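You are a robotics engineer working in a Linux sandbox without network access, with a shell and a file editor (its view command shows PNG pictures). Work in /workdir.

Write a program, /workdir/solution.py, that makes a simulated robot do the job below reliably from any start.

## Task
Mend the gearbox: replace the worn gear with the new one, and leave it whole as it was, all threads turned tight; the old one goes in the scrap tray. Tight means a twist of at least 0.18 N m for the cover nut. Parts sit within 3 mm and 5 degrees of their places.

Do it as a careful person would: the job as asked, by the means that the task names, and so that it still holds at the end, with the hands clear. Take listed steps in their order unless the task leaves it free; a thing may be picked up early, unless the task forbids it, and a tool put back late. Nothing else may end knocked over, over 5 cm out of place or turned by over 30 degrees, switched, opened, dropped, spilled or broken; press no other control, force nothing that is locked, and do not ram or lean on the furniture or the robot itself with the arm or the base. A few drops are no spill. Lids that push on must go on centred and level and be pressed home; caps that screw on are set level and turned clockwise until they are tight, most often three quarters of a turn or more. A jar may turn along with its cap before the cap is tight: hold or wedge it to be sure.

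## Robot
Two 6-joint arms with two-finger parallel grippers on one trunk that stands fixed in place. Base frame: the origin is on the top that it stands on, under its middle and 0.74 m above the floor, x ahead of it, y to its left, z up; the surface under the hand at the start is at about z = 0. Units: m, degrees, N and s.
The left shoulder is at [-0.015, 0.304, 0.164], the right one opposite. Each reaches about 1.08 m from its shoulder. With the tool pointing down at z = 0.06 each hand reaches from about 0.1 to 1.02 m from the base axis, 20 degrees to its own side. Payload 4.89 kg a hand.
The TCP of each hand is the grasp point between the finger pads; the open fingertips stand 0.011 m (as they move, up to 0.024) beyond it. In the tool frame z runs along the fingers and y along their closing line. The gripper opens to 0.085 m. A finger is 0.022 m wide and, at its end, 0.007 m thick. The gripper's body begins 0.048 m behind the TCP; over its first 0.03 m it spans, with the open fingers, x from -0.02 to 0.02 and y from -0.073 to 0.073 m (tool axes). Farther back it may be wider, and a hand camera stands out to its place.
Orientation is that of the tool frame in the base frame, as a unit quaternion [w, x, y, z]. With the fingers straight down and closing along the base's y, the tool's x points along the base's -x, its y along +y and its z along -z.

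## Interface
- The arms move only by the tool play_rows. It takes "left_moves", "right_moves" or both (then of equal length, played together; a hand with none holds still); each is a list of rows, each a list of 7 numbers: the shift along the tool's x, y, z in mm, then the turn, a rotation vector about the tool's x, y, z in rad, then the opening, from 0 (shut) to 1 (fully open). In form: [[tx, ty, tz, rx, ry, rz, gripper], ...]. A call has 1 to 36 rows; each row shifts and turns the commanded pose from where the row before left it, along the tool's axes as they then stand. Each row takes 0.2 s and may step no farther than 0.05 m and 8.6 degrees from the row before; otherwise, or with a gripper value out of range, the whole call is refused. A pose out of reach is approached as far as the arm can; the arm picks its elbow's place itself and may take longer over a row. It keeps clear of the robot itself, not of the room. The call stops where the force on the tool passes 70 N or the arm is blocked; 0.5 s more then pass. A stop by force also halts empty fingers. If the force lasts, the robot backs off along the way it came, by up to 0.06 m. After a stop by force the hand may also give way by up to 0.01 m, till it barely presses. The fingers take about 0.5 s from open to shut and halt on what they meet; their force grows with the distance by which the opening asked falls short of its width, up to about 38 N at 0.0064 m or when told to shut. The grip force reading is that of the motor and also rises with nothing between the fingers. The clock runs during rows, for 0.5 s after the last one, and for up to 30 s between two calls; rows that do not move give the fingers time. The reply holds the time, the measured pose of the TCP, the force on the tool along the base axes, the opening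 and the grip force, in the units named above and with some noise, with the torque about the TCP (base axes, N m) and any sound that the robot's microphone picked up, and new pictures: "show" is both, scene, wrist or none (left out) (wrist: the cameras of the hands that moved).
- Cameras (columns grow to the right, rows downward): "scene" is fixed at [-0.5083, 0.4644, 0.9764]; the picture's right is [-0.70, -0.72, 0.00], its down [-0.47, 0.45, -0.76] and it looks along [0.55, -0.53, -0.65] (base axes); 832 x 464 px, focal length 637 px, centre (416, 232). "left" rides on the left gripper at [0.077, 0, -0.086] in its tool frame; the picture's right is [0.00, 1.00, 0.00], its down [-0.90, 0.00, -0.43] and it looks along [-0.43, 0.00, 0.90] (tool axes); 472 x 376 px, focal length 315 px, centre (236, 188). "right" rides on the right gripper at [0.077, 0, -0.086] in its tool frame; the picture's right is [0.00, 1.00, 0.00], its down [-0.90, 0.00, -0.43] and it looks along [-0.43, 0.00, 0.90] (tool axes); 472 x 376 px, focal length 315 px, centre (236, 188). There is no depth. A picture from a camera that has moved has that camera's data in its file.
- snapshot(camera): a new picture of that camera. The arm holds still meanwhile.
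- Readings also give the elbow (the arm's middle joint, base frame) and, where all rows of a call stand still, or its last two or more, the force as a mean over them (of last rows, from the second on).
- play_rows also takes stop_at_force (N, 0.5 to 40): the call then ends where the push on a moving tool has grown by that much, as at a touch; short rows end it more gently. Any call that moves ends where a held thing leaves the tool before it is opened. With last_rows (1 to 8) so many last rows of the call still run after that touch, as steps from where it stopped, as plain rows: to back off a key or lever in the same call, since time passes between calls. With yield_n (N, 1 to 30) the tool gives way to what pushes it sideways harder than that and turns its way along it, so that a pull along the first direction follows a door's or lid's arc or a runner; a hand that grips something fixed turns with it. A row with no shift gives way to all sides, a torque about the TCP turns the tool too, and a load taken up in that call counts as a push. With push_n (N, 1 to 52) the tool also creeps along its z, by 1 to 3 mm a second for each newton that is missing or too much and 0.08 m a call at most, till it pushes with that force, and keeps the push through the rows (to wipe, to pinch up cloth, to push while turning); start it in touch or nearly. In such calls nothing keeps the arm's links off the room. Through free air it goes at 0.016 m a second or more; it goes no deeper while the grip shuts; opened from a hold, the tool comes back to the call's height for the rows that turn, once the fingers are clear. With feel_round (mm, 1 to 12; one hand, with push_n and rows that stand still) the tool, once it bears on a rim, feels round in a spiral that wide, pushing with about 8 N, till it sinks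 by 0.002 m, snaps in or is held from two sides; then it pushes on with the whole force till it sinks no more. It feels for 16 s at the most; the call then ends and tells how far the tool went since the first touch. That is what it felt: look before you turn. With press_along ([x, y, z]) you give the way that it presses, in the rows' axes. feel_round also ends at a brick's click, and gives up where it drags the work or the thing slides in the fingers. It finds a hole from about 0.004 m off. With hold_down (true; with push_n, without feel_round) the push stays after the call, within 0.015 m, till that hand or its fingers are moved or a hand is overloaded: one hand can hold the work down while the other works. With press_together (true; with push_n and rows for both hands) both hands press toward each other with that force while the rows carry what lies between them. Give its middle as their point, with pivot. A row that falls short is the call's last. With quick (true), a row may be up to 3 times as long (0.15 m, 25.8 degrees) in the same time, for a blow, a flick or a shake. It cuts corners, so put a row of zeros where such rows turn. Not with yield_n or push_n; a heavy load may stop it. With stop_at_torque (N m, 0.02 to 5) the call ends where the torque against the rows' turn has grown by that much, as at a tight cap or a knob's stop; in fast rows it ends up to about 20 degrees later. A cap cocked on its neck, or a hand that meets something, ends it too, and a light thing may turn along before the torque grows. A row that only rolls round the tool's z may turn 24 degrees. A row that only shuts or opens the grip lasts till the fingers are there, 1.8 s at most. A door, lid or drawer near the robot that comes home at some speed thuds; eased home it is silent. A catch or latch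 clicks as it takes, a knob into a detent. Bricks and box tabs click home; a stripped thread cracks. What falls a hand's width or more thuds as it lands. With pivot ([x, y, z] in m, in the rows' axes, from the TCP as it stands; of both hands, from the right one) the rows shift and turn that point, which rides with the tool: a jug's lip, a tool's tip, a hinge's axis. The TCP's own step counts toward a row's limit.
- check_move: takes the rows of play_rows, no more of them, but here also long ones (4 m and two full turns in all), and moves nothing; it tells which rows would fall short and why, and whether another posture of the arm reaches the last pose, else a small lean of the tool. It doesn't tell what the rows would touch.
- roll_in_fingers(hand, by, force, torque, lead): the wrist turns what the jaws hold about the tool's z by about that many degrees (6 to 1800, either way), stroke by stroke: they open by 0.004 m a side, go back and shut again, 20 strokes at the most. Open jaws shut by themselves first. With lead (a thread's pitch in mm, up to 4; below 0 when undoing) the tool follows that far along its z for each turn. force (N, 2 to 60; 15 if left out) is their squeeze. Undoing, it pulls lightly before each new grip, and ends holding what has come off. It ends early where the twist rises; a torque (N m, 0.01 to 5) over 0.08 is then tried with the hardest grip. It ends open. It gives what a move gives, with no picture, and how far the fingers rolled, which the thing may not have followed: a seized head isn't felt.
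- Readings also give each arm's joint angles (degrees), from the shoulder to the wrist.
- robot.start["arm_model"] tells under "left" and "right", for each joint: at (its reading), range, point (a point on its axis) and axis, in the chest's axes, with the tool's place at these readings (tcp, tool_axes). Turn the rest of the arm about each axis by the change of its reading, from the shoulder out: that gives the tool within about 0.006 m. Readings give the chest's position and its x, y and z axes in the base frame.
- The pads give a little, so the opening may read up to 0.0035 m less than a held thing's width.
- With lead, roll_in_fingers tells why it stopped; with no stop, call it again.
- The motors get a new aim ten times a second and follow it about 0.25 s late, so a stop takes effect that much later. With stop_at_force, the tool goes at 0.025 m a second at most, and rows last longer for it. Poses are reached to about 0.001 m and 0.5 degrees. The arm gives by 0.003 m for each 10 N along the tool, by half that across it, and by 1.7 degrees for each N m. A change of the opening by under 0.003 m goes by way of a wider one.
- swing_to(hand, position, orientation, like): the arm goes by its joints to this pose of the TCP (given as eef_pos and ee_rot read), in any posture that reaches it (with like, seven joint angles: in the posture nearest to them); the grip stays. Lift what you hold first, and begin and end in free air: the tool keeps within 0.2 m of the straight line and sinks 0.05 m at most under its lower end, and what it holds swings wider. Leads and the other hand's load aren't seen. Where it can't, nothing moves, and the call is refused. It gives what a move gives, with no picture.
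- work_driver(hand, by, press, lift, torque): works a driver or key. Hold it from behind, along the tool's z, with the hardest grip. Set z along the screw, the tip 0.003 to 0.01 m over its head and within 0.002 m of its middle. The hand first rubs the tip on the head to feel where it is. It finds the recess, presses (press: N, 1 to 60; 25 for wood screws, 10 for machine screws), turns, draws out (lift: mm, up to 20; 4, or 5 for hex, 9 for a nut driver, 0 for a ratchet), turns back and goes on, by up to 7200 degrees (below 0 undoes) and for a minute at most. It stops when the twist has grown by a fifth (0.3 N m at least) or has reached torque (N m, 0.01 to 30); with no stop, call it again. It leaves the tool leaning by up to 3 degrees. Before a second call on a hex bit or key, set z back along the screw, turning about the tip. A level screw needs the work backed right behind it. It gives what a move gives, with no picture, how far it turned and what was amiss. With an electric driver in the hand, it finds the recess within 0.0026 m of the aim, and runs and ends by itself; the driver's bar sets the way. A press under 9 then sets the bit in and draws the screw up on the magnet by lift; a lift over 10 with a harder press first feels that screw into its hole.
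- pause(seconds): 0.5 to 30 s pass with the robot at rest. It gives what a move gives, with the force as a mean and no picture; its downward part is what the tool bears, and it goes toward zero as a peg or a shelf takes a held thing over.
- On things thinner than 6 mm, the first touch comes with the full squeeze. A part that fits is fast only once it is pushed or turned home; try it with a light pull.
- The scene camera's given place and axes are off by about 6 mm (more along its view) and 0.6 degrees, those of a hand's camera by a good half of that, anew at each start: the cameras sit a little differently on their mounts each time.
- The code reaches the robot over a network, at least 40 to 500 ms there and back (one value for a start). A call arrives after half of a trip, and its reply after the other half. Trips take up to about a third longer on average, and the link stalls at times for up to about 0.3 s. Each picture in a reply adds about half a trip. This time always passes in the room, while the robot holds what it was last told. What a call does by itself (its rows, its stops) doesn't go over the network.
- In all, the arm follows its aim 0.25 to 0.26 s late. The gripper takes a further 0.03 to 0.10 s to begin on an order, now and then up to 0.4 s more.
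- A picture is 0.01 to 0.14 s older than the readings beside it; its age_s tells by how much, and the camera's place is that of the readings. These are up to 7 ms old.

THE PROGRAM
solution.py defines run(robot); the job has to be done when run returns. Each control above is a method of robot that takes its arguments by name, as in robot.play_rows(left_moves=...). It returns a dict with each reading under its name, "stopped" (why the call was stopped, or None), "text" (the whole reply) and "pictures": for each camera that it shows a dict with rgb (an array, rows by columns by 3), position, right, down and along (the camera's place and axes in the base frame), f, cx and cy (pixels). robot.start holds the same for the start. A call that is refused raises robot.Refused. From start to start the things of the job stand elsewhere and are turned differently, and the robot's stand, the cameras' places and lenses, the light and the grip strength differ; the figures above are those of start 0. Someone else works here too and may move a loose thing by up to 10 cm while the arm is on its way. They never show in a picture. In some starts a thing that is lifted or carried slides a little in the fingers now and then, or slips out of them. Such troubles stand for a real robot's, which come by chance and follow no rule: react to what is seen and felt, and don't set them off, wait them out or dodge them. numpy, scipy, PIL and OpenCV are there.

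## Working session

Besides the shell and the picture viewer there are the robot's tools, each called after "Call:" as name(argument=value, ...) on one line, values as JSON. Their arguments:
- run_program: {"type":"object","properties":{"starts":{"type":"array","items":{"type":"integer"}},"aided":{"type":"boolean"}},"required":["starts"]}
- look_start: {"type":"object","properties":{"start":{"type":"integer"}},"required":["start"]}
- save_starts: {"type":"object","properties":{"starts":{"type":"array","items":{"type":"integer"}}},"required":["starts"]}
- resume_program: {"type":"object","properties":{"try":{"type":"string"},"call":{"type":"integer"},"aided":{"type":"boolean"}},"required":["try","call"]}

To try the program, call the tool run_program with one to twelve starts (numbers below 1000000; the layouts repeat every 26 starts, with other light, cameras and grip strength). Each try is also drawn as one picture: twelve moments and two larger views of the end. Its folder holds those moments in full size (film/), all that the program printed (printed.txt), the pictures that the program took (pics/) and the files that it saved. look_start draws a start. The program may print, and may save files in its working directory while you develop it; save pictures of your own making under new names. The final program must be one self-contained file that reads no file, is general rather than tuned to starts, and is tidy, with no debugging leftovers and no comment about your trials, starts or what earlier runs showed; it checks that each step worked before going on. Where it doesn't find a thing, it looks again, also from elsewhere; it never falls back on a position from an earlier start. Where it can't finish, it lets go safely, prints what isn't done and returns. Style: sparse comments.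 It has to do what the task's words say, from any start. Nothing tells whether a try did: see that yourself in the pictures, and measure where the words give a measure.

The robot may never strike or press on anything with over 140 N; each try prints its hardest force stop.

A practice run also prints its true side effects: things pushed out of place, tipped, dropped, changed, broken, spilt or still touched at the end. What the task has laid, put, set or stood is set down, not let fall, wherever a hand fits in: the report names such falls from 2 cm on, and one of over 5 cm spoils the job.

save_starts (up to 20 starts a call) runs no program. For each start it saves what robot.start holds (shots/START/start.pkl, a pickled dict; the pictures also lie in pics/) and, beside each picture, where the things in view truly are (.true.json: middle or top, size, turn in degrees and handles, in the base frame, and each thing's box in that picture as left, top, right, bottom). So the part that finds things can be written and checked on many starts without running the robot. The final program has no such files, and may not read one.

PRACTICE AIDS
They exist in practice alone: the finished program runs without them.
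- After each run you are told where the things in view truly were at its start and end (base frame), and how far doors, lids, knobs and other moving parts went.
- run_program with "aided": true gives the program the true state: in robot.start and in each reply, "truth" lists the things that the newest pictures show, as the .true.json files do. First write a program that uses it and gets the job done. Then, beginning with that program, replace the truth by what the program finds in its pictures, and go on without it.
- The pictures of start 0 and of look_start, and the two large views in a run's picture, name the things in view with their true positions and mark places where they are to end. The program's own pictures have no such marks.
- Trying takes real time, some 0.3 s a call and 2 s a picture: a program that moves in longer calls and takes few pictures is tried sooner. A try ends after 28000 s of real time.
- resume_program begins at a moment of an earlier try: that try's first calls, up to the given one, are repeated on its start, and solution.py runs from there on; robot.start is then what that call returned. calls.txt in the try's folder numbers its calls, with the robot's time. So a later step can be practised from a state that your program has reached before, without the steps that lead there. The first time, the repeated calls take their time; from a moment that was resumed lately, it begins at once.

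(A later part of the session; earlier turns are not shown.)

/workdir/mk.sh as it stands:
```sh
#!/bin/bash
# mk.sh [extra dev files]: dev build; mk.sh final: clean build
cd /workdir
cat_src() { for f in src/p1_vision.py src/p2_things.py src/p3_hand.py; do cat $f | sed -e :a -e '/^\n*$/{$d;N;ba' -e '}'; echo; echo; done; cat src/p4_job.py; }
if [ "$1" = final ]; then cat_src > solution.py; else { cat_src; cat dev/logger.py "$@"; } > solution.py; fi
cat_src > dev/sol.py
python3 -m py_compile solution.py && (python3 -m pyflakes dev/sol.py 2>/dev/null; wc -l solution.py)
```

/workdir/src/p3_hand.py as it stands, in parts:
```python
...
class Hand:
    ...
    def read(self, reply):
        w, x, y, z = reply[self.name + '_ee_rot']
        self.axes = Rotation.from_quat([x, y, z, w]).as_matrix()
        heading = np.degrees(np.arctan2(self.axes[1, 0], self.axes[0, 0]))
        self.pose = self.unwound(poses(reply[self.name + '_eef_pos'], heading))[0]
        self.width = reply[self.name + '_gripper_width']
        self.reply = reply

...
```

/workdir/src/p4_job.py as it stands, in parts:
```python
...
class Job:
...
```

```bash
cd /workdir && cat src/p4_job.py
```

```text
# ---------------------------------------------------------------- the job

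SURVEY_HEIGHT = 0.38
VIEWPOINTS = [(0.16, -0.06), (0.26, 0.0), (0.14, -0.18)]
MAP_STEP = 0.005
MAP_X, MAP_Y = np.arange(-0.2, 0.5, MAP_STEP), np.arange(-0.45, 0.45, MAP_STEP)


class Job:
    def __init__(self, robot):
        self.nut, self.cover = Nut(), Cover()
        self.leaflet, self.box, self.scrap = Leaflet(), Box(self.cover), Tray('scrap tray', 'red')
        self.idler = Gear('idler', 'blue', 0.014, (0, 0, 0.028), STUD_TOP, 0.016)
        self.worn, self.new = (Gear(name, colour, 0.018, (-0.026, 0, 0.019), SHAFT_TOP, 0.012)
                               for name, colour in (('worn gear', 'brown'), ('new gear', 'white')))
        self.new.seated = False
        self.parts = [self.nut, self.cover, self.idler, self.worn, self.new]
        self.hands = [Hand(robot, 'left'), Hand(robot, 'right')]
        for hand, other in (self.hands, self.hands[::-1]):
            hand.other, hand.leaflet = other, self.leaflet
        self.Refused = robot.Refused
        self.bare = None
        self.doubtful = None
        self.undone = 0.0

    @property
    def hand(self):
        """The hand at work; the other one is at rest."""
        return self.hands[0]

    def lying(self, *but):
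        """The things that are known to be on the table."""
        things = [self.box, self.scrap] + [part for part in self.parts if not part.seated]
        return [thing for thing in things if thing.pose is not None and thing not in (*but, self.hand.load)]

    def use(self, hand):
        if hand is not self.hand:
            self.hand.retire()
            self.hands.reverse()

    # Looking

    def survey(self, viewpoint):
        """Looks all round from above, and notes the leaflet and where the table is bare."""
        hand, views, (x, y) = self.hand, [], viewpoint
        for tool in sorted(hand.unwound(poses([x, hand.side * y, SURVEY_HEIGHT], [0, 90, 180, 270])),
                           key=lambda tool: tool[3], reverse=bool(hand.pose[3] > 180)):
            if hand.go([tool], SHUT, must=False, show='wrist') is not None:
                views.append(hand.view())
        if not views:
            raise Trouble('the table cannot be surveyed')
        if hand.camera.wood is None:
            hand.camera.learn_wood(views)
        self.spot_leaflet(views)
        wood, seen = top_view(views, 'wood', MAP_X, MAP_Y, 0)
        self.bare = np.where(seen > 0, wood > 0.4, False if self.bare is None else self.bare)
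        return views

    def spot_leaflet(self, views):
        """Notes the leaflet's place, unless that would be where the arm or the gearbox is."""
        hand, before = self.hand, self.leaflet.pose
        if self.leaflet.spot(views, 0.25 if before is None else 0.2, near=before is not None):
            taken = hand.body(hand.pose[None], hand.width)[0][0]
            if self.box.pose is not None:
                taken = np.vstack([taken, self.box.pose[:3]])
            if self.leaflet.distance(taken).min() < 0.02:
                self.leaflet.pose = before

    def glance(self):
        """Looks where the leaflet stands now, unless it is far from the work."""
        if self.leaflet.pose is not None and self.leaflet.distance(self.box.pose[:3]) < 0.2:
            hand, (x, y) = self.hand, VIEWPOINTS[0]
            tools = poses([x, hand.side * y, SURVEY_HEIGHT], self.leaflet.pose[3] + np.array([180, 160, 200]))
            if hand.go(hand.unwound(tools), SHUT, must=False, show='wrist') is not None:
                self.spot_leaflet([hand.view()])

    def masked(self, view, wanted):
        """The view without the things that could be taken for the wanted one."""
        view = copy.copy(view)
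        for thing in (self.leaflet, *self.lying(wanted), *(part for part in self.parts if part.seated)):
            if thing.pose is not None and (thing is self.leaflet or thing.kind == wanted.kind):
                if not (thing is self.cover and thing.seated):
                    view.hide(thing.corners(thing.pose, 0.002))
        return view

    def look(self, tools, costs, avoid=None):
        """A view from the best of these poses, leaving out those near a heading; None if none is free."""
        hand = self.hand
        if avoid is not None:
            costs = costs + 6 * ramp(np.abs(wrap(tools[:, 3] - avoid)), 150, 0)
        tools = hand.ranked(tools, FULL_OPENING, costs=costs)
        return None if hand.go(tools, FULL_OPENING, must=False, show='wrist') is None else hand.view()

    def inspect(self, thing):
        """Measures a thing from close by; gives the view that did it or None, and the views that did not."""
        own, other = (hand.ranked(thing.look_poses()[0], FULL_OPENING) for hand in self.hands)
        if other and not own:
            self.use(self.hand.other)
        failed = []
        for _ in range(4):
            before, view = thing.pose.copy(), self.look(*thing.look_poses(), failed[0].heading if failed else None)
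            if view is None:
                break
            if not thing.measure(masked := self.masked(view, thing)):
                failed.append(masked)
                if len(failed) == 2:
                    break
            elif apart(before, thing.pose) < 0.012 and abs(wrap(thing.pose[3] - before[3])) < 10:
                return view, failed
        return None, failed

    def sightings(self, thing):
        """Leaves the thing where it was last seen, then puts it at the likeliest places of further surveys."""
        last = thing.pose.copy()
        yield
        for viewpoint in VIEWPOINTS:
            views = [self.masked(view, thing) for view in self.survey(viewpoint)]
            for _ in range(3):
                if not thing.spot(views):
                    break
                for view in views:
                    view.hide(thing.corners(thing.pose))
                yield
            self.use(self.hand.other)
        thing.pose = last

    def locate(self, thing):
        """Measures a thing, searching for it if need be and laying a tipped part level; gives the view of it."""
        last = thing.pose.copy()
        for _ in self.sightings(thing):
            view, failed = self.inspect(thing)
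            if view is None and failed and thing in self.parts and apart(thing.pose, last) < 0.15:
                if thing.spot(failed, 0.04, near=True):
                    self.rescue(thing)
                    view, _ = self.inspect(thing)
            if view is not None:
                for part in self.parts:
                    if part.seated:
                        part.pose = part.seat_pose(self.box)
                return view
        raise Trouble(f'the {thing.name} is not to be found')

    def calibrate(self):
        """Finds how the camera sits on its mount from views of the cover's outline.

        That takes views from both sides, unless the other hand has measured the gearbox.
        """
        box, camera, views = self.box, self.hand.camera, []
        first = 1 if wrap(self.hand.pose[3] - box.pose[3]) > 0 else -1
        for side, rise in ((first, 0), (first, 0.08), (-first, 0.08), (-first, 0)):
            if view := self.look(*box.poses_across(side * rise / 2, COVER[3], 0.14 + rise, [side])):
                views.append(view)
        both = len(views) > 2
        if box.spot(views, 0.03, near=True) if both else len(views) == 2 and self.hand.other.camera.calibrated:
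            pose, fit = fit_outline(views, box.outline, box.pose, (0, 1, 3) if both else (), calibrate=True)
            if fit > 0.7:
                box.pose, box.score, camera.calibrated = pose, 1.0, True
                return
        camera.error, box.score = np.zeros(6), 0.0

    # Handling

    def grasps(self, hand, part, pose, seated):
        """TCP poses that hold the part at this pose, and which of them are free for the hand."""
        tools = hand.unwound(poses(pose[:3] + [0, 0, part.hold], part.headings(pose, seated)))
        things = self.lying(part, self.scrap, *([self.box] if seated else []))
        return tools, hand.room(tools, part.opening, None, things)

    def destinations(self, hand, part, place):
        if place is self.box:
            return self.grasps(hand, part, part.seat_pose(self.box), True)
        spots = placed(grid([0, -0.03, 0.03], [0, -0.03, 0.03], TRAY_FLOOR), self.scrap.pose)
        for spot in spots:
            tools, room = self.grasps(hand, part, np.r_[spot, 0], False)
            if room.max() > 0.004:
                break
        return tools, room

    def choose(self, hand, part, tools, room, at_seat):
        """The free poses, best first; in the gearbox the fingers keep clear of the next gear's shaft."""
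        askew = np.abs(wrap(tools[:, 3] - self.box.pose[3], 180)) / 30
        return hand.order(tools, room, askew if at_seat and part.kind == 'gear' else 0.0)

    def options(self, hand, part, place):
        """The hand's grasps of the part, and how much room each leaves here and at the place."""
        tools, room = self.grasps(hand, part, part.pose, part.seated)
        if place is not None:
            there = self.destinations(hand, part, place)[1]
            room = np.minimum(room, there if part is self.cover else there.max())
        return tools, room

    def approach(self, part, place):
        """Brings the better placed hand over the measured part; tells whether it can also reach the place."""
        self.glance()
        for tries in range(4):
            for goal in (place, None):
                own, other = (min(self.options(hand, part, goal)[1].max(), 0.012) for hand in self.hands)
                if max(own, other) > 0:
                    break
            if other > 0 and (own <= 0 or other > own + 0.004):
                self.use(self.hand.other)
            self.locate(self.box if part.seated else part)
            tools = self.choose(self.hand, part, *self.options(self.hand, part, goal), part.seated)
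            if self.hand.go(tools, part.opening, must=False) is not None:
                return goal is place
            if tries == 1 and not part.seated:
                self.rescue(part)
        raise Trouble(f'the {part.name} is out of reach')

    def grasp(self, part):
        hand, self.doubtful = self.hand, part
        goal = np.r_[part.pose[:3] + [0, 0, part.hold], hand.pose[3]]
        hand.lower(goal + 0.008 * UP)
        if part.kind == 'gear':
            hand.align(goal + 0.008 * UP)
            hand.settle(goal[2] - 0.004, 3)
            hand.play([hand.row((0, 0, -0.0018))])
        else:
            hand.align(goal)
        hand.grip(SHUT)
        if abs(hand.width - part.width + 0.001) > 0.004:
            raise Trouble(f'the fingers missed the {part.name}')
        self.doubtful = None

    def rim_grasps(self, hand, part, opening, lean):
        """Free TCP poses with the fingertips round the part's rim, those farthest from other things first."""
        headings, slide = map(np.ravel, np.meshgrid(part.headings(part.pose, False), [0, -0.005, 0.005]))
        upright, hand.lean = hand.lean, lean
        tilt = np.sin(np.radians(lean))
        tips = part.pose[:3] + (slide + 0.008 * tilt)[:, None] * unit(headings) + [0, 0, 0.011 * tilt]
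        tools = hand.unwound(poses(tips - finger_reach(opening) * hand.attitude(headings)[2], headings))
        gaps = hand.clearance(tools, opening, None, self.lying(part))
        tools = hand.order(tools, hand.room(tools, opening) - 0.004, np.abs(slide) / 0.005 - np.minimum(gaps, 0.008) / 0.001)
        hand.lean = upright
        return tools

    def rescue(self, part):
        """Takes an awkwardly lying part by its rim, leaning the tool if need be, and sets it down in a better place."""
        rim = 2 * part.bounds[3]
        opening = rim + 0.02
        for lean, hand in product((0, 18, 35), self.hands):
            if tools := self.rim_grasps(hand, part, opening, lean):
                self.use(hand)
                hand.tip(lean)
                if (goal := hand.go(tools, opening, must=False)) is not None:
                    break
                hand.tip(0)
        else:
            raise Trouble(f'the {part.name} is out of reach')
        hand.shift(goal, stop_at_force=4)
        hand.shift(hand.pose + (finger_reach(rim) - finger_reach(opening) + 0.0015) * UP)
        hand.grip(SHUT)
        if not 0.006 < hand.width < rim + 0.006:
            raise Trouble(f'the fingers missed the {part.name}')
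        hand.take(part)
        if not hand.rise(TRAVEL_HEIGHT):
            raise Trouble(f'the {part.name} is caught')
        self.park(part)
        hand.tip(0)

    def lift(self, part):
        hand = self.hand
        hand.take(part)
        if not hand.rise(hand.pose[2] + (part.rest - part.seat[2] + 0.005 if part.seated else 0.01)):
            hand.release()
            raise Trouble(f'the {part.name} does not come off')
        part.seated = False

    def regrip(self, pose):
        hand = self.hand
        hand.grip(self.nut.opening)
        hand.roll(pose[3] - hand.pose[3])
        hand.align(pose)
        hand.grip(SHUT)
        if abs(hand.width - self.nut.width) > 0.004:
            raise Trouble('the fingers missed the cover nut')

    def unscrew(self):
        hand = self.hand
        low, high = hand.stroke(self.nut.opening)
        start = self.nut.pose[:3] + [0, 0, self.nut.hold]
        while self.undone < 15 * 360:
            self.regrip(np.r_[start, low] + THREAD_PITCH * min(self.undone / 360, 7) * UP)
            hand.roll(high - low, lead=THREAD_PITCH)
            self.undone += high - low
            if not hand.tug():
                return
        raise Trouble('the cover nut does not come undone')

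    def awkwardness(self, points):
        """The share of each point's surroundings that is off the table or out of both hands' reach."""
        xs, ys = MAP_X[::4], MAP_Y[::4]
        rooms = [hand.clearance(hand.unwound(poses(grid(xs, ys, 0.03), heading)), 0.04)
                 for hand in self.hands for heading in (0, 90, 180, 270)]
        table = grey_closing(self.bare[::4, ::4], 9)
        share = 1 - uniform_filter(1.0 * table * (np.max(rooms, 0) > 0.002).reshape(table.shape), 7)
        return map_coordinates(share, (points[:, :2] - [xs[0], ys[0]]).T / (4 * MAP_STEP), order=1, mode='nearest')

    def parking(self, part):
        """TCP poses that set the held part on bare table near the gearbox."""
        hand = self.hand
        cells = grid(MAP_X, MAP_Y, 0)
        things = [thing for thing in (self.leaflet, *self.lying()) if thing.pose is not None]
        free = self.bare & (np.min([thing.distance(cells) for thing in things], 0) > 0.002).reshape(self.bare.shape)
        room = distance_transform_edt(np.pad(free, 1))[1:-1, 1:-1] * MAP_STEP
        tools = np.vstack([poses(cells[room.ravel() > 0.035][::3], heading) for heading in range(0, 360, 30)])
        rim = frame(part.bounds, 0, 0) if part is self.cover else circle(part.bounds[1])[0]
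        points = tools[:, None, :3] + rim[:, :1] * unit(tools[:, 3:]) + rim[:, 1:2] * unit(tools[:, 3:] + 90)
        cell = np.moveaxis(points[..., :2] - [MAP_X[0], MAP_Y[0]], -1, 0) / MAP_STEP
        margin = map_coordinates(room, cell, order=1).min(1)
        costs = (np.hypot(*(tools[:, :2] - self.box.pose[:2]).T) / 0.1 + 2 * ramp(margin, 0.035, 0.01)
                 + 5 * self.awkwardness(tools))
        best = [i for i in np.argsort(costs) if margin[i] > 0.01][:2000]
        tools, costs = tools[best] + part.hold * UP, costs[best]
        either = [hand.other.room(hand.other.unwound(tools + [0, 0, 0, turn]), part.opening) for turn in (0, 180)]
        return hand.ranked(tools, hand.open_for(part), part, self.lying(), costs + (np.max(either, 0) < 0.005))

    def set_down(self, part, tools):
        """Lowers the held part at the first of the poses that can be reached, and lets go once it stands."""
        hand = self.hand
        goal = hand.go(tools)
        if hand.shift(goal + 0.012 * UP, stop_at_force=6) or not hand.settle(goal[2] - 0.014):
            self.bare &= np.hypot(*np.meshgrid(MAP_X - hand.pose[0], MAP_Y - hand.pose[1], indexing='ij')) > 0.03
            raise Trouble(f'the {part.name} does not stand there')
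        hand.release()

    def park(self, part):
        self.set_down(part, self.parking(part))

    def insert(self, part):
        """Lowers the held part over the stud or shaft, feeling for the hole if it does not slide on."""
        hand = self.hand
        tools, room = self.destinations(hand, part, self.box)
        if part is self.cover:
            room[np.abs(wrap(tools[:, 3] + hand.load_offset[3] - self.box.pose[3])) > 90] = -1
        if part is self.nut:
            room[tools[:, 3] < np.percentile(tools[room > 0, 3], 80)] = -1
        hand.go(self.choose(hand, part, tools, room, True))
        above = hand.tool_for(part.seat_pose(self.box)) + (part.rest - part.seat[2] + 0.007) * UP
        hand.lower(above)
        hand.align(above)
        home, slack = (THREAD_START, 0.0025) if part is self.nut else (part.seat[2], 0.006)
        for feeling in (True, True, False):
            if not hand.settle(home + part.hold - 0.008, yield_n=1):
                break
            if hand.pose[2] < home + part.hold + slack:
                return
            if feeling:
                hand.play([hand.row()] * 2, push_n=6, feel_round=4)
        raise Trouble(f'the {part.name} does not go on')

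    def start_thread(self):
        hand = self.hand
        low, high = hand.stroke(self.nut.opening)
        for _ in range(3):
            begin = hand.pose.copy()
            hand.roll(low - begin[3], push_n=5)
            self.undone -= begin[3] - low
            if hand.tug():
                return
            hand.settle(begin[2] - 0.003)
            self.regrip(np.r_[begin[:3], high])
        raise Trouble('the thread of the cover nut did not take')

    # Steps

    def fetch(self, part, place=None):
        """Takes the part in a hand that can reach the place, by way of the table if no hand reaches both."""
        for _ in range(2):
            direct = self.approach(part, place)
            self.grasp(part)
            if part is self.nut and part.seated:
                self.unscrew()
            self.lift(part)
            if direct:
                return
            self.park(part)
        raise Trouble(f'no hand can bring the {part.name} to the {place.name}')

    def get_ready(self):
        for hand in self.hands:
            hand.shift(np.r_[hand.pose[:2], max(hand.pose[2], SURVEY_HEIGHT), hand.pose[3]], 0.04)
        self.hands.sort(key=lambda hand: hand.side * hand.pose[1])
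        self.use(self.hand.other)

    def find_things(self):
        wanted = [self.box, self.scrap, self.new]
        for viewpoint in VIEWPOINTS:
            views = self.survey(viewpoint)
            for thing in wanted:
                thing.spot([self.masked(view, thing) for view in views], least=max(thing.score, 0.6))
            if all(thing.score > 0.7 for thing in wanted):
                break
        for thing in wanted:
            if thing.pose is None:
                self.use(self.hand.other)
                raise Trouble(f'the {thing.name} is not to be found')
        for part in self.parts[:4]:
            part.pose = part.seat_pose(self.box)

    def check_cameras(self):
        for hand in self.hands * 2:
            if not hand.camera.calibrated:
                self.use(hand)
                self.find_things()
                self.calibrate()
        if not any(hand.camera.calibrated for hand in self.hands):
            raise Trouble('the cameras could not be checked')

    def take_off(self, part):
        if part.seated:
            self.fetch(part)
            self.park(part)

    def discard(self, part):
        if part.seated or self.scrap.distance(part.pose[:3]) > -0.01:
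            self.fetch(part, self.scrap)
            self.set_down(part, self.hand.order(*self.destinations(self.hand, part, self.scrap)))
        self.locate(self.scrap)
        self.locate(part)
        if self.scrap.distance(part.pose[:3]) > -0.01:
            raise Trouble(f'the {part.name} is not in the scrap tray')

    def put_on(self, part):
        if not part.seated:
            self.locate(self.box)
            self.fetch(part, self.box)
            self.insert(part)
            if part is self.nut:
                self.start_thread()
            self.hand.release()
            part.seated = True
        if not part.in_seat(self.locate(self.box), self.box):
            self.doubtful = part
            raise Trouble(f'the {part.name} is not in its seat')

    def tighten(self, nut):
        """Runs the nut down, then draws it up in small steps while pressing on the gearbox to keep it still."""
        hand = self.hand
        self.approach(nut, None)
        start = nut.pose[:3] + [0, 0, nut.hold + 0.001]
        hand.lower(np.r_[start, hand.pose[3]] + 0.008 * UP)
        low, high = hand.stroke(nut.opening)
        twist = 0.0
        while twist < TIGHT and self.undone > -1080:
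            self.regrip(np.r_[start, high] + THREAD_PITCH * np.clip(self.undone / 360, 0, 7) * UP)
            if hand.roll(low + 60 - high, 23 if self.undone > 900 else 8, lead=THREAD_PITCH, stop_at_torque=0.12):
                for _ in range(14):
                    hand.roll(-4, push_n=14)
                    twist = hand.twist()
                    if twist >= TIGHT:
                        break
            self.undone -= high - hand.pose[3]
        hand.play([hand.row((0, 0, -0.004))])
        hand.grip(nut.opening)
        if twist < TIGHT or self.undone > 900:
            raise Trouble('the cover nut does not draw the cover down')
        view = self.locate(self.box)
        if not (nut.in_seat(view, self.box) and self.cover.in_seat(view, self.box)):
            raise Trouble('the gearbox is not whole')
        print(f'The cover nut is tight at {twist:.2f} N m.')

    def clear_hand(self):
        """Gets the hand empty, up and upright, with what it held set down."""
        hand, part = self.hand, self.hand.load
        if part and (hand.lost() or not hand.rise(TRAVEL_HEIGHT)):
            hand.release()
            self.doubtful = part
        elif not part and hand.opening == SHUT and hand.pose[2] < TRAVEL_HEIGHT:
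            hand.grip(min(hand.width + 0.014, FULL_OPENING))
        if not hand.rise(TRAVEL_HEIGHT):
            raise Trouble(f'the {hand.name} hand is caught')
        if hand.load:
            self.park(part)
        hand.tip(0)

    def recover(self):
        """Clears the hand and looks for the part that was lost or missed, which may also be in its seat."""
        self.clear_hand()
        if part := self.doubtful:
            last = part.pose.copy()
            view = self.look(*self.box.look_poses()) if apart(last, self.box.pose) < 0.12 else None
            if view is not None:
                self.box.measure(self.masked(view, self.box))
                part.seated = part.in_seat(view, self.box)
            self.locate(self.box if part.seated else part)
            self.doubtful = None
            if not part.seated and apart(last, part.pose) < 0.004:
                self.rescue(part)

    def let_go(self):
        hand = self.hand
        with suppress(Trouble, self.Refused):
            self.clear_hand()
        with suppress(Trouble, self.Refused):
            if hand.load:
                hand.settle(hand.load.hold - 0.008)
                hand.release()
                hand.rise(TRAVEL_HEIGHT)

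    def attempt(self, step, *args):
        for tries in range(6):
            try:
                if tries:
                    self.recover()
                return step(*args)
            except (Trouble, self.Refused) as trouble:
                print(f'Trouble: {trouble}.')
        raise Trouble('giving up')

    def run(self):
        steps = [('get the arms ready', self.get_ready), ('find the things', self.check_cameras)]
        steps += [(f'take off the {part.name}', self.take_off, part) for part in (self.nut, self.cover, self.idler)]
        steps += [('put the worn gear in the scrap tray', self.discard, self.worn)]
        steps += [(f'put on the {part.name}', self.put_on, part) for part in (self.new, self.idler, self.cover, self.nut)]
        steps += [('tighten the cover nut', self.tighten, self.nut)]
        try:
            while steps:
                self.attempt(*steps[0][1:])
                steps.pop(0)
            print('The gearbox is mended.')
        except Trouble:
            self.let_go()
            print('Not done: ' + '; '.join(step[0] for step in steps) + '.')


def run(robot):
    Job(robot).run()
```

```bash
cd /workdir && cat dev/logger.py && echo ------- && cat dev/m3.py && echo ------- && cat dev/ed.py && echo ------ && cat dev/vt.py
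```

```text
# ---- dev only
import pickle as _pk, time as _tm, traceback as _tb, builtins as _bi
np.set_printoptions(precision=1, suppress=True, linewidth=200)
LOG = dict(views=[], truth={}, states=[])
_out = open('trace.txt', 'w', buffering=1)
def note(*a): _bi.print(*a, file=_out)
def print(*a): _bi.print(*a); note('!!', *a)
mm = lambda p: None if p is None else np.asarray(p) * [1000, 1000, 1000, 1][:len(p)]
class Proxy:
    def __init__(s, r): s.r = r; s.start = r.start; s.Refused = r.Refused; s.n = 0; s.clock = 0; s.see(r.start)
    def see(s, L):
        for t in L.get('truth') or []: LOG['truth'][t['name']] = t
    def check_move(s, **k):
        L = s.r.check_move(**k); s.n += 1
        if 'fall short' in L['text']: note('   #%d check' % s.n, L['text'][:200])
        return L
    def play_rows(s, **k):
        L = s.r.play_rows(**k); s.n += 1; s.see(L); s.clock = L['clock']
        h = 'left' if 'left_moves' in k else 'right'; q = L[h + '_ee_rot']; R = Rotation.from_quat(q[1:] + q[:1]).as_matrix()
        ex = ' | '.join(l for l in L['text'].split('\n') if l and not l.startswith(('clock', 'left_', 'right_', 'chest', 'left joints', 'right joints', 'head pan')) and 'truth' not in l[:10])
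        note('   #%d %.0fs %s r%d' % (s.n, L['clock'], h[0], len(k[h + '_moves'])), ','.join('%s=%s' % (a[:7], b) for a, b in k.items() if 'moves' not in a), mm(L[h + '_eef_pos']), 'az%.1f' % np.degrees(np.arctan2(R[1, 0], R[0, 0])), 't%.1f' % np.degrees(np.arccos(min(1, -R[2, 2]))),
             'F', L.get(h + '_mean force') or L[h + '_force'], 'T', L[h + '_ft_torque'][2], 'w%.1f' % (L[h + '_gripper_width'] * 1000), ex[:150])
        if 'leant' in ex or 'blocked' in ex: print('LEAN', s.n, ex[:120])
        return L
def _wrap(cls, name, after=None):
    f = getattr(cls, name)
    def g(self, *a, **k):
        if after is None: note(name, *[getattr(x, 'name', '') for x in a])
        r = f(self, *a, **k)
        if after: after(self, r, *a)
        return r
    setattr(cls, name, g)
TN = {'gearbox': 'gearbox housing', 'cover': 'gearbox cover', 'leaflet': 'gearbox leaflet', 'idler': 'idler gear'}
def tpose(t):
    T = LOG['truth'].get(TN.get(t.name, t.name)) or next((v for k, v in LOG['truth'].items() if t.name in k), None)
    if T is None: return None
    c = np.r_[T.get('centre') or T.get('top'), T.get('yaw', 0)]
    if t.name == 'gearbox': c[:3] += .018 * unit(c[3])
    if t.name == 'leaflet': c[3] += 90; c[:3] -= .2965 * unit(c[3])
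    return c
def _seen(kind):
    def f(t, r, *a):
        T = tpose(t); note('  >', kind, t.name, r, mm(t.pose), *(['err', mm(t.pose - T)[[0, 1]], '%.1f' % wrap(t.pose[3] - T[3])] if T is not None and t.pose is not None else []))
    return f
for _n in ('use', 'survey', 'calibrate', 'locate', 'approach', 'grasp', 'lift', 'unscrew', 'park', 'set_down', 'insert', 'start_thread', 'recover', 'rescue'):
    if hasattr(Job, _n): _wrap(Job, _n)
for _c in (Nut, Cover, Gear): _wrap(_c, 'in_seat', lambda t, r, *a: note('  > in_seat', t.name, r))
_wrap(Thing, 'spot', _seen('spot'))
for _c in (Thing, Gear, Tray): _wrap(_c, 'measure', _seen('measure'))
def _v(h, v):
    P = h.reply['pictures'][h.name]
    LOG['views'].append(dict(n=h.robot.n, hand=h.name, pic={**P, 'rgb': None}, png=cv2.imencode('.png', P['rgb'])[1], tool=h.pose, w=h.width, load=h.load and h.load.name, err=h.camera.error.copy(), wood=h.camera.wood, truth=h.reply.get('truth')))
_wrap(Hand, 'view', _v)
def _held(h, v):
    T = h.load and next((t for t in h.reply.get('truth') or [] if t['name'] == TN.get(h.load.name, h.load.name)), None)
    if T: note('  > held', h.load.name, mm(spin(h.pose[3]).T @ (np.array(T['centre']) - h.pose[:3]) + [0, 0, h.load.hold - h.load.height / 2]), 'tilt', T['tilt'], 'model', mm(h.load_offset[:2]))
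_wrap(Hand, 'view', _held)
_m, _fo, _ft = match, fit_outline, fit_teeth
def match(*a):
    r = _m(*a); note('    match %.2f' % r[0]); return r
def fit_outline(views, *a, **k):
    r = _fo(views, *a, **k); note('    outline %.2f' % r[1], *(['CAL', np.degrees(views[0].camera.error[:3]).round(2).tolist(), views[0].camera.error[3:] * 1000] if k else [])); return r
def fit_teeth(*a):
    r = _ft(*a); note('    teeth %.2f' % r[1], mm(r[0])); return r
_att = Job.attempt
def _attempt(self, step, *a):
    rb = self.hand.robot
    for h in self.hands: h.robot = None; h.reply = {k: v for k, v in h.reply.items() if k != 'pictures'}
    LOG['states'].append((rb.n, step.__name__, [x.name for x in a], _dump(self)))
    for h in self.hands: h.robot = rb
    note('== STEP', step.__name__, *[x.name for x in a], 'after call', rb.n, 'clock', rb.clock)
    return _att(self, step, *a)
Job.attempt = _attempt
def _dump(j):
    return dict(order=[h.name for h in j.hands], bare=None if j.bare is None else j.bare.copy(), undone=j.undone,
                cams={h.name: copy.deepcopy(vars(h.camera)) for h in j.hands}, opening={h.name: (h.opening, h.span, h.resting) for h in j.hands},
                things={t.name: (None if t.pose is None else t.pose.copy(), getattr(t, 'seated', None)) for t in (j.leaflet, j.box, j.scrap, *j.parts)})
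def main(job): job.run()
def run(robot):
    rb = Proxy(robot); t0 = _tm.process_time()
    try: main(Job(rb))
    except Exception: print(_tb.format_exc()[-900:])
    print('clock', rb.clock, 'calls', rb.n, 'cpu %.0f' % (_tm.process_time() - t0))
    LOG['start'] = {k: v for k, v in robot.start.items() if k != 'pictures'}
    _pk.dump(LOG, open('log.pkl', 'wb'))
-------
# forced drops near the gearbox
_rng = np.random.default_rng()
JOB = []; DROPPED = set(); CUR = [None]
_att2 = Job.attempt
def _att3(self, step, *a):
    JOB[:] = [self]; CUR[0] = (step.__name__, *[x.name for x in a]); return _att2(self, step, *a)
Job.attempt = _att3
_go = Hand.go; _play = Hand.play; ARM = [None]
P_DROP = 0.6
def go(self, goals, *a, **k):
    if self.load and CUR[0] not in DROPPED:
        DROPPED.add(CUR[0])
        if _rng.random() < P_DROP: ARM[0] = _rng.uniform(0.004, 0.07)
    try: return _go(self, goals, *a, **k)
    finally: ARM[0] = None
def play(self, rows, **k):
    if ARM[0] is None or len(rows) < 3: return _play(self, rows, **k)
    job, dist, part = JOB[0], ARM[0], self.load; ARM[0] = None
    seat = part.seat_pose(job.box); p, R = self.pose[:3].copy(), self.axes.copy(); out = apart(p, seat) < 0.02
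    for i, r in enumerate(rows):
        q = p + R @ np.array(r[:3]) / 1000
        if (apart(q, seat) > dist) == out:
            f = np.clip((dist - apart(p, seat)) / (apart(q, seat) - apart(p, seat) + 1e-9), 0, 1); break
        p, R = q, R @ Rotation.from_rotvec(r[3:6]).as_matrix()
    else: return _play(self, rows, **k)
    _play(self, rows[:i] + [[x * f for x in r[:6]] + [0.0]])
    self.load = None; self.opening = part.width + 0.012
    _play(self, [[x * 0.15 for x in r[:6]] + [self.opening / FULL_OPENING]] * 3)
    self.opening = SHUT; _play(self, [self.row()] * 2); here = self.pose.copy()
    _play(self, self.rows([here + 0.1 * UP]) + [self.row()], show='both')
    T = LOG['truth'].get(TN.get(part.name, part.name)); B = tpose(job.box)
    rel = spin(B[3]).T @ (np.array(T['centre']) - B[:3] * [1, 1, 0])
    print('DROP', *CUR[0], 'at %.0f' % (dist * 1000), 'box frame', mm(rel), 'tilt', T['tilt'])
    if T['tilt'] > 4 or T['centre'][2] > 0.015:
        LOG.setdefault('odd', []).append((len(LOG['views']), part.name, T, job.box.pose.copy(), [p.name for p in job.parts if p.seated]))
        c = np.r_[T['centre'][:2], 0]
        for h in job.box.pose[3] + np.array([90, 270, 0, 180]):
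            tools = poses(c - 0.02 * unit(h + np.array([0, 20, -20])) + [0, 0, 0.16], h + np.array([0, 20, -20]))
            if _go(self, self.ranked(tools, FULL_OPENING), FULL_OPENING, must=False, show='wrist') is not None: self.view()
        LOG['odd'][-1] += (len(LOG['views']),)
        _go(self, [here + 0.03 * UP], SHUT)
    _play(self, self.rows([here]))
    self.load = part
    raise Trouble(f'the {part.name} slipped out of the fingers')
Hand.go, Hand.play = go, play
_search = Job.search; NS = {}
def search(self, thing):
    NS[CUR[0]] = NS.get(CUR[0], 0) + 1
    if NS[CUR[0]] > 1: raise RuntimeError('second search')
    return _search(self, thing)
Job.search = search
-------
class F:
    def __init__(s,n): s.p='/workdir/src/'+{1:'p1_vision',2:'p2_things',3:'p3_hand',4:'p4_job'}[n]+'.py'; s.s=open(s.p).read()
    def rep(s,a,b):
        assert s.s.count(a)==1,(s.s.count(a),a); s.s=s.s.replace(a,b); s.save()
    def between(s,a,b,new):
        i=s.s.index(a); j=s.s.index(b,i+1); s.s=s.s[:i]+new+s.s[j:]; s.save()
    def save(s): open(s.p,'w').write(s.s)
------
import sys,pickle,time,numpy as np,cv2,types
exec(open('/workdir/dev/sol.py').read())
np.set_printoptions(precision=1,suppress=True,linewidth=220)
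mm=lambda p:None if p is None else np.asarray(p)*[1000,1000,1000,1][:len(p)]
def load9(s):
    d=pickle.load(open(f'/workdir/runs/009_start{s}/log.pkl','rb')); C={'left':Camera(),'right':Camera()}; V=[]
    for e in d['log']:
        if e['hand']=='scene': continue
        v=View(C[e['hand']],e['pic'],np.r_[e['pos'],0],e['w']); v.tag=e['tag']; v.e=e; V.append(v)
    for c in C.values():
        vs=[v for v in V if v.camera is c]
        if vs: c.learn_wood(vs[:3])
    return d['truth'],V
def load(run):
    d=pickle.load(open(f'/workdir/runs/{run}/log.pkl','rb')); V=[]
    for e in d['views']:
        c=Camera(); c.error=e['err']; c.wood=e['wood']
        if c.wood is None: c.wood=next((x['wood'] for x in d['views'] if x['hand']==e['hand'] and x['wood'] is not None),None)
        v=View(c,{**e['pic'],'rgb':cv2.imdecode(e['png'],1)},e['tool'],e['w']); v.e=e; v.n=e['n']; V.append(v)
    for h in ('left','right'):
        vs=[v for v in V if v.e['hand']==h]
        if vs and vs[0].camera.wood is None:
            vs[0].camera.learn_wood(vs[:4])
            for v in vs: v.camera.wood=vs[0].camera.wood
    return d,V
def img(v,sc=1): return cv2.resize(np.clip(v.rgb[:,:,::-1]*min(3,230/np.percentile(v.rgb,98)),0,255).astype('u1'),None,fx=sc,fy=sc,interpolation=cv2.INTER_CUBIC)
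def draw(v,pts,col=(0,255,0),im=None,sc=2):
    if im is None: im=img(v,sc)
    for p in pts: cv2.circle(im,tuple(np.round(((np.clip(p,-1e3,1e3)+.5)*sc-.5)*16).astype(int)),12,col,-1,cv2.LINE_AA,4)
    return im
def tile(ims,cols,out='a.png'):
    ims=list(ims)
    while len(ims)%cols: ims.append(ims[0]*0)
    cv2.imwrite('/workdir/dev/'+out,np.vstack([np.hstack(ims[i:i+cols]) for i in range(0,len(ims),cols)]))
def job(s): return Job(types.SimpleNamespace(Refused=KeyError,start=pickle.load(open(f'/workdir/shots/{s%26}/start.pkl','rb'))))
def tpose(t,truth):
    TN={'gearbox':'gearbox housing','cover':'gearbox cover','leaflet':'gearbox leaflet'}
    T=truth.get(TN.get(t.name,t.name))
    if T is None: return None
    c=np.r_[T.get('centre') or T.get('top'),T.get('yaw',0)]; c[2]=0
    if t.name=='gearbox': c[:3]+=.018*unit(c[3])
    if t.name=='leaflet': c[3]+=90; c[:3]-=.2965*unit(c[3])
    return c
def ortho(V,xs,ys,z=0):
    P=np.stack([*np.meshgrid(xs,ys,indexing='ij'),np.full((len(xs),len(ys)),z)],-1); tot=0;n=0
    for v in V:
        px=v.pixels(P); s=v.sees(px); tot=tot+s[...,None]*np.stack([v.sample(v.rgb[:,:,c],px) for c in(2,1,0)],-1); n=n+s
    im=tot/np.maximum(n,1)[...,None]; return np.clip(im*min(3,220/np.percentile(im,98)),0,255).astype('u1')
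def restore(d,k,j=None,s=0):
    j=Job(types.SimpleNamespace(Refused=KeyError,start=d['start'])); st=d['states'][k][3]
    j.hands.sort(key=lambda h:st['order'].index(h.name)); j.bare=st['bare']; j.undone=st['undone']
    for h in j.hands: vars(h.camera).update(st['cams'][h.name])
    for t in (j.leaflet,j.box,j.scrap,*j.parts):
        t.pose,se=st['things'][t.name]
        if se is not None: t.seated=se
    return j
```

```bash
cd /workdir && python3 - <<'E'
s=open('dev/m3.py').read()
i=s.index('_search = Job.search')
s=s[:i]+'''_sight = Job.sightings; NS = {}
def sightings(self, thing):
    for k, _ in enumerate(_sight(self, thing)):
        if k == 1:
            NS[CUR[0]] = NS.get(CUR[0], 0) + 1
            if NS[CUR[0]] > 3: raise RuntimeError('fourth search')
        yield
Job.sightings = sightings
'''
open('dev/m3.py','w').write(s)
E
./mk.sh; ls runs | tail -20; ls runs/019_start58; cat runs/019_start71/printed.txt
```

```text
1414 solution.py
018_start58
018_start62
018_start67
019_start31
019_start58
019_start59
019_start65
019_start71
019_start74
019_start77
020_start78
020_start79
020_start80
020_start81
020_start82
020_start86
020_start87
020_start89
020_start90
020_start92
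calls.txt
film
film.png
log.pkl
pics
printed.txt
solution.py
trace.txt
Trouble: the cover does not go on.
The cover nut is tight at 0.28 N m.
The gearbox is mended.
clock 849.0 calls 413 cpu 36
```

Call:
run_program(starts=[78,82,80,58,93,94], aided=true)

```text
start 78: the program ran to its end; ended at 667 s after 464 calls; force stops 0; side effects: none; picture: runs/021_start78/film.png
truly, at the start (base frame, m): gearbox housing middle [0.138, -0.063, 0.029], turned -81.0 degrees; new gear middle [0.164, 0.144, 0.013], turned -39.0 degrees; gearbox cover middle [0.141, -0.081, 0.04], turned -81.0 degrees; cover nut middle [0.141, -0.081, 0.054], turned -81.0 degrees; gearbox leaflet middle [0.454, -0.09, 0.133], turned -83.0 degrees; green jack plug middle [0.538, -0.509, 0.006], turned -90.0 degrees; red jack plug middle [0.538, -0.481, 0.006], turned -90.0 degrees; green patch lead middle [0.385, -0.51, 0.003]; red patch lead middle [0.385, -0.48, 0.003]; green jack plug middle [0.232, -0.509, 0.006], turned -90.0 degrees; red jack plug middle [0.232, -0.481, 0.006], turned -90.0 degrees
truly, at the end (base frame, m): gearbox housing middle [0.136, -0.064, 0.029], turned -82.0 degrees; idler gear middle [0.139, -0.082, 0.035], turned -10.0 degrees; gearbox cover middle [0.139, -0.082, 0.039], turned -82.0 degrees; cover nut middle [0.139, -0.082, 0.054], turned -90.0 degrees; worn gear middle [0.139, -0.263, 0.013], turned -75.0 degrees; scrap tray middle [0.136, -0.265, 0.006], turned -85.0 degrees; spares tray middle [0.185, 0.171, 0.006], turned -91.0 degrees; gearbox leaflet middle [0.454, -0.09, 0.133], turned -83.0 degrees; red jack plug middle [0.232, -0.481, 0.006], turned -90.0 degrees
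The cover nut is tight at 0.43 N m.
The gearbox is mended.
clock 667.2 calls 464 cpu 22

start 82: the program ran to its end; ended at 582 s after 296 calls; force stops 0; side effects: none; picture: runs/021_start82/film.png
truly, at the start (base frame, m): gearbox housing middle [0.206, -0.021, 0.029], turned -68.0 degrees; new gear middle [0.237, 0.181, 0.009], turned 115.0 degrees; gearbox cover middle [0.212, -0.038, 0.04], turned -68.0 degrees; cover nut middle [0.212, -0.038, 0.054], turned -68.0 degrees; scrap tray top [0.165, -0.217, 0.004], turned -95.0 degrees; gearbox leaflet middle [0.462, -0.003, 0.133], turned -85.0 degrees; red jack plug middle [0.538, -0.431, 0.006], turned -90.0 degrees; green jack plug middle [0.538, -0.459, 0.006], turned -90.0 degrees; red patch lead middle [0.385, -0.43, 0.003]; green patch lead middle [0.385, -0.46, 0.003]; red jack plug middle [0.232, -0.431, 0.006], turned -90.0 degrees; green jack plug middle [0.232, -0.459, 0.006], turned -90.0 degrees; scrap tray middle [0.165, -0.217, 0.006], turned -95.0 degrees
truly, at the end (base frame, m): gearbox housing middle [0.205, -0.021, 0.029], turned -68.0 degrees; new gear middle [0.202, -0.014, 0.028], turned 45.0 degrees; idler gear middle [0.212, -0.038, 0.035], turned 141.0 degrees; gearbox cover middle [0.328, -0.141, 0.008], turned -87.0 degrees; cover nut middle [0.259, 0.075, 0.007], turned -78.0 degrees; worn gear middle [0.162, -0.221, 0.013], turned -73.0 degrees; scrap tray top [0.165, -0.217, 0.004], turned -95.0 degrees; scrap tray middle [0.165, -0.217, 0.006], turned -95.0 degrees; gearbox leaflet middle [0.462, -0.003, 0.133], turned -85.0 degrees; red jack plug middle [0.232, -0.431, 0.006], turned -90.0 degrees; red patch lead middle [0.385, -0.43,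 0.003]; green jack plug middle [0.232, -0.459, 0.006], turned -90.0 degrees; spares tray middle [0.15, 0.17, 0.006], turned -95.0 degrees; green patch lead middle [0.385, -0.46, 0.003]; red jack plug middle [0.538, -0.431, 0.006], turned -90.0 degrees; green jack plug middle [0.538, -0.459, 0.006], turned -90.0 degrees
Trouble: the fingers missed the cover.
Trouble: the cover is out of reach.
Trouble: the cover is out of reach.
Trouble: the cover is out of reach.
Trouble: the cover is out of reach.
Trouble: the cover is out of reach.
Not done: put on the cover; put on the cover nut; tighten the cover nut.
clock 581.6 calls 296 cpu 38

start 80: the program ran to its end; ended at 719 s after 430 calls; force stops 0; side effects: none; picture: runs/021_start80/film.png
truly, at the start (base frame, m): gearbox housing middle [0.174, -0.006, 0.029], turned -99.0 degrees; gearbox cover middle [0.171, -0.024, 0.04], turned -99.0 degrees; cover nut middle [0.171, -0.024, 0.054], turned -99.0 degrees; scrap tray top [0.163, -0.227, 0.004], turned -119.0 degrees; red jack plug middle [0.538, -0.431, 0.006], turned -90.0 degrees; green jack plug middle [0.538, -0.459, 0.006], turned -90.0 degrees; red patch lead middle [0.385, -0.43, 0.003]; green patch lead middle [0.385, -0.46, 0.003]; gearbox leaflet middle [0.421, -0.036, 0.133], turned -78.0 degrees; white jack plug middle [0.538, 0.411, 0.006], turned -90.0 degrees; yellow jack plug middle [0.538, 0.441, 0.006], turned -90.0 degrees; white patch lead middle [0.385, 0.41, 0.003]; blue jack plug middle [0.538, 0.471, 0.006], turned -90.0 degrees; yellow patch lead middle [0.385, 0.44, 0.003]; scrap tray middle [0.163, -0.227, 0.006], turned -119.0 degrees
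truly, at the end (base frame, m): gearbox housing middle [0.173, -0.003, 0.029], turned -100.0 degrees; gearbox cover middle [0.17, -0.02, 0.039], turned -100.0 degrees; cover nut middle [0.17, -0.02, 0.054], turned -133.0 degrees; worn gear middle [0.163, -0.224, 0.013], turned -105.0 degrees; scrap tray top [0.163, -0.227, 0.004], turned -119.0 degrees; gearbox leaflet middle [0.421, -0.036, 0.133], turned -78.0 degrees; scrap tray middle [0.163, -0.227, 0.006], turned -119.0 degrees; spares tray middle [0.143, 0.191, 0.006], turned -90.0 degrees; red jack plug middle [0.232, -0.431, 0.006], turned -90.0 degrees; green jack plug middle [0.232, -0.459, 0.006], turned -90.0 degrees; red patch lead middle [0.385, -0.43, 0.003]
Trouble: the fingers missed the idler.
Trouble: the cover slipped out of the fingers.
The cover nut is tight at 0.27 N m.
The gearbox is mended.
clock 719.0 calls 430 cpu 40

start 58: the program ran to its end; ended at 685 s after 381 calls; force stops 1, the hardest at 70 N; side effects: none; picture: runs/021_start58/film.png
truly, at the start (base frame, m): gearbox housing middle [0.166, -0.003, 0.029], turned 98.0 degrees; new gear middle [0.029, -0.159, 0.013], turned 124.0 degrees; gearbox cover middle [0.164, 0.015, 0.04], turned 98.0 degrees; cover nut middle [0.164, 0.015, 0.054], turned 98.0 degrees; scrap tray top [0.036, 0.221, 0.004], turned 102.0 degrees
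truly, at the end (base frame, m): gearbox housing middle [0.165, -0.004, 0.029], turned 99.0 degrees; new gear middle [0.166, -0.012, 0.028], turned 168.0 degrees; idler gear middle [0.163, 0.014, 0.035], turned 173.0 degrees; gearbox cover middle [0.163, 0.014, 0.039], turned 99.0 degrees; cover nut middle [0.163, 0.014, 0.054], turned -131.0 degrees; worn gear middle [0.035, 0.22, 0.013], turned 119.0 degrees; scrap tray top [0.036, 0.221, 0.004], turned 102.0 degrees; scrap tray middle [0.036, 0.221, 0.006], turned 102.0 degrees; spares tray middle [0.054, -0.198, 0.006], turned 88.0 degrees; gearbox leaflet middle [-0.204, 0.006, 0.133], turned 76.0 degrees
Trouble: the fingers missed the idler.
The cover nut is tight at 0.28 N m.
The gearbox is mended.
clock 684.5 calls 381 cpu 25

start 93: the program ran to its end; ended at 722 s after 354 calls; force stops 0; side effects: none; picture: runs/021_start93/film.png
truly, at the start (base frame, m): gearbox housing middle [0.109, 0.038, 0.029], turned -89.0 degrees; new gear middle [0.246, 0.129, 0.009], turned -123.0 degrees; gearbox cover middle [0.109, 0.02, 0.04], turned -89.0 degrees; cover nut middle [0.109, 0.02, 0.054], turned -89.0 degrees; scrap tray top [0.138, -0.168, 0.004], turned -81.0 degrees; gearbox leaflet middle [0.444, 0.008, 0.133], turned -90.0 degrees; white jack plug middle [0.538, 0.461, 0.006], turned -90.0 degrees; yellow jack plug middle [0.538, 0.491, 0.006], turned -90.0 degrees; blue jack plug middle [0.538, 0.521, 0.006], turned -90.0 degrees; red jack plug middle [0.538, -0.381, 0.006], turned -90.0 degrees; green jack plug middle [0.538, -0.409, 0.006], turned -90.0 degrees; red patch lead middle [0.385, -0.38, 0.003]; white patch lead middle [0.385, 0.46, 0.003]; yellow patch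 lead middle [0.385, 0.49, 0.003]; blue patch lead middle [0.385, 0.52, 0.003]; green patch lead middle [0.385, -0.41, 0.003]
truly, at the end (base frame, m): gearbox housing middle [0.108, 0.038, 0.029], turned -89.0 degrees; gearbox cover middle [0.108, 0.02, 0.039], turned -89.0 degrees; cover nut middle [0.108, 0.02, 0.054], turned -44.0 degrees; worn gear middle [0.135, -0.169, 0.013], turned -90.0 degrees; scrap tray top [0.138, -0.168, 0.004], turned -81.0 degrees; scrap tray middle [0.138, -0.168, 0.006], turned -81.0 degrees; spares tray middle [0.142, 0.244, 0.006], turned -91.0 degrees; gearbox leaflet middle [0.444, 0.008, 0.133], turned -90.0 degrees; red jack plug middle [0.232, -0.381, 0.006], turned -90.0 degrees; green jack plug middle [0.232, -0.409, 0.006], turned -90.0 degrees
Trouble: the cover slipped out of the fingers.
The cover nut is tight at 0.30 N m.
The gearbox is mended.
clock 721.8 calls 354 cpu 24

start 94: the program ran to its end; ended at 677 s after 425 calls; force stops 0; side effects: none; picture: runs/021_start94/film.png
truly, at the start (base frame, m): gearbox housing middle [0.219, -0.018, 0.029], turned -93.0 degrees; new gear middle [0.032, 0.171, 0.009], turned 77.0 degrees; gearbox cover middle [0.218, -0.036, 0.04], turned -93.0 degrees; cover nut middle [0.218, -0.036, 0.054], turned -93.0 degrees; scrap tray top [0.198, -0.223, 0.004], turned -81.0 degrees; gearbox leaflet middle [0.456, 0.013, 0.133], turned -102.0 degrees; red jack plug middle [0.538, -0.431, 0.006], turned -90.0 degrees; green jack plug middle [0.538, -0.459, 0.006], turned -90.0 degrees; red patch lead middle [0.385, -0.43, 0.003]; white jack plug middle [0.538, 0.411, 0.006], turned -90.0 degrees; green patch lead middle [0.385, -0.46, 0.003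]; scrap tray middle [0.198, -0.223, 0.006], turned -81.0 degrees
truly, at the end (base frame, m): gearbox housing middle [0.22, -0.018, 0.029], turned -93.0 degrees; gearbox cover middle [0.219, -0.035, 0.039], turned -93.0 degrees; cover nut middle [0.219, -0.036, 0.054], turned -106.0 degrees; worn gear middle [0.197, -0.218, 0.013], turned -90.0 degrees; scrap tray top [0.198, -0.223, 0.004], turned -81.0 degrees; gearbox leaflet middle [0.456, 0.013, 0.133], turned -102.0 degrees; scrap tray middle [0.198, -0.223, 0.006], turned -81.0 degrees; spares tray middle [0.175, 0.186, 0.006], turned -103.0 degrees; red jack plug middle [0.232, -0.431, 0.006], turned -90.0 degrees; red patch lead middle [0.385, -0.43, 0.003]; green jack plug middle [0.232, -0.459, 0.006], turned -90.0 degrees; green patch lead middle [0.385, -0.46, 0.003]
Trouble: the fingers missed the cover.
The cover nut is tight at 0.33 N m.
The gearbox is mended.
clock 677.1 calls 425 cpu 33
```

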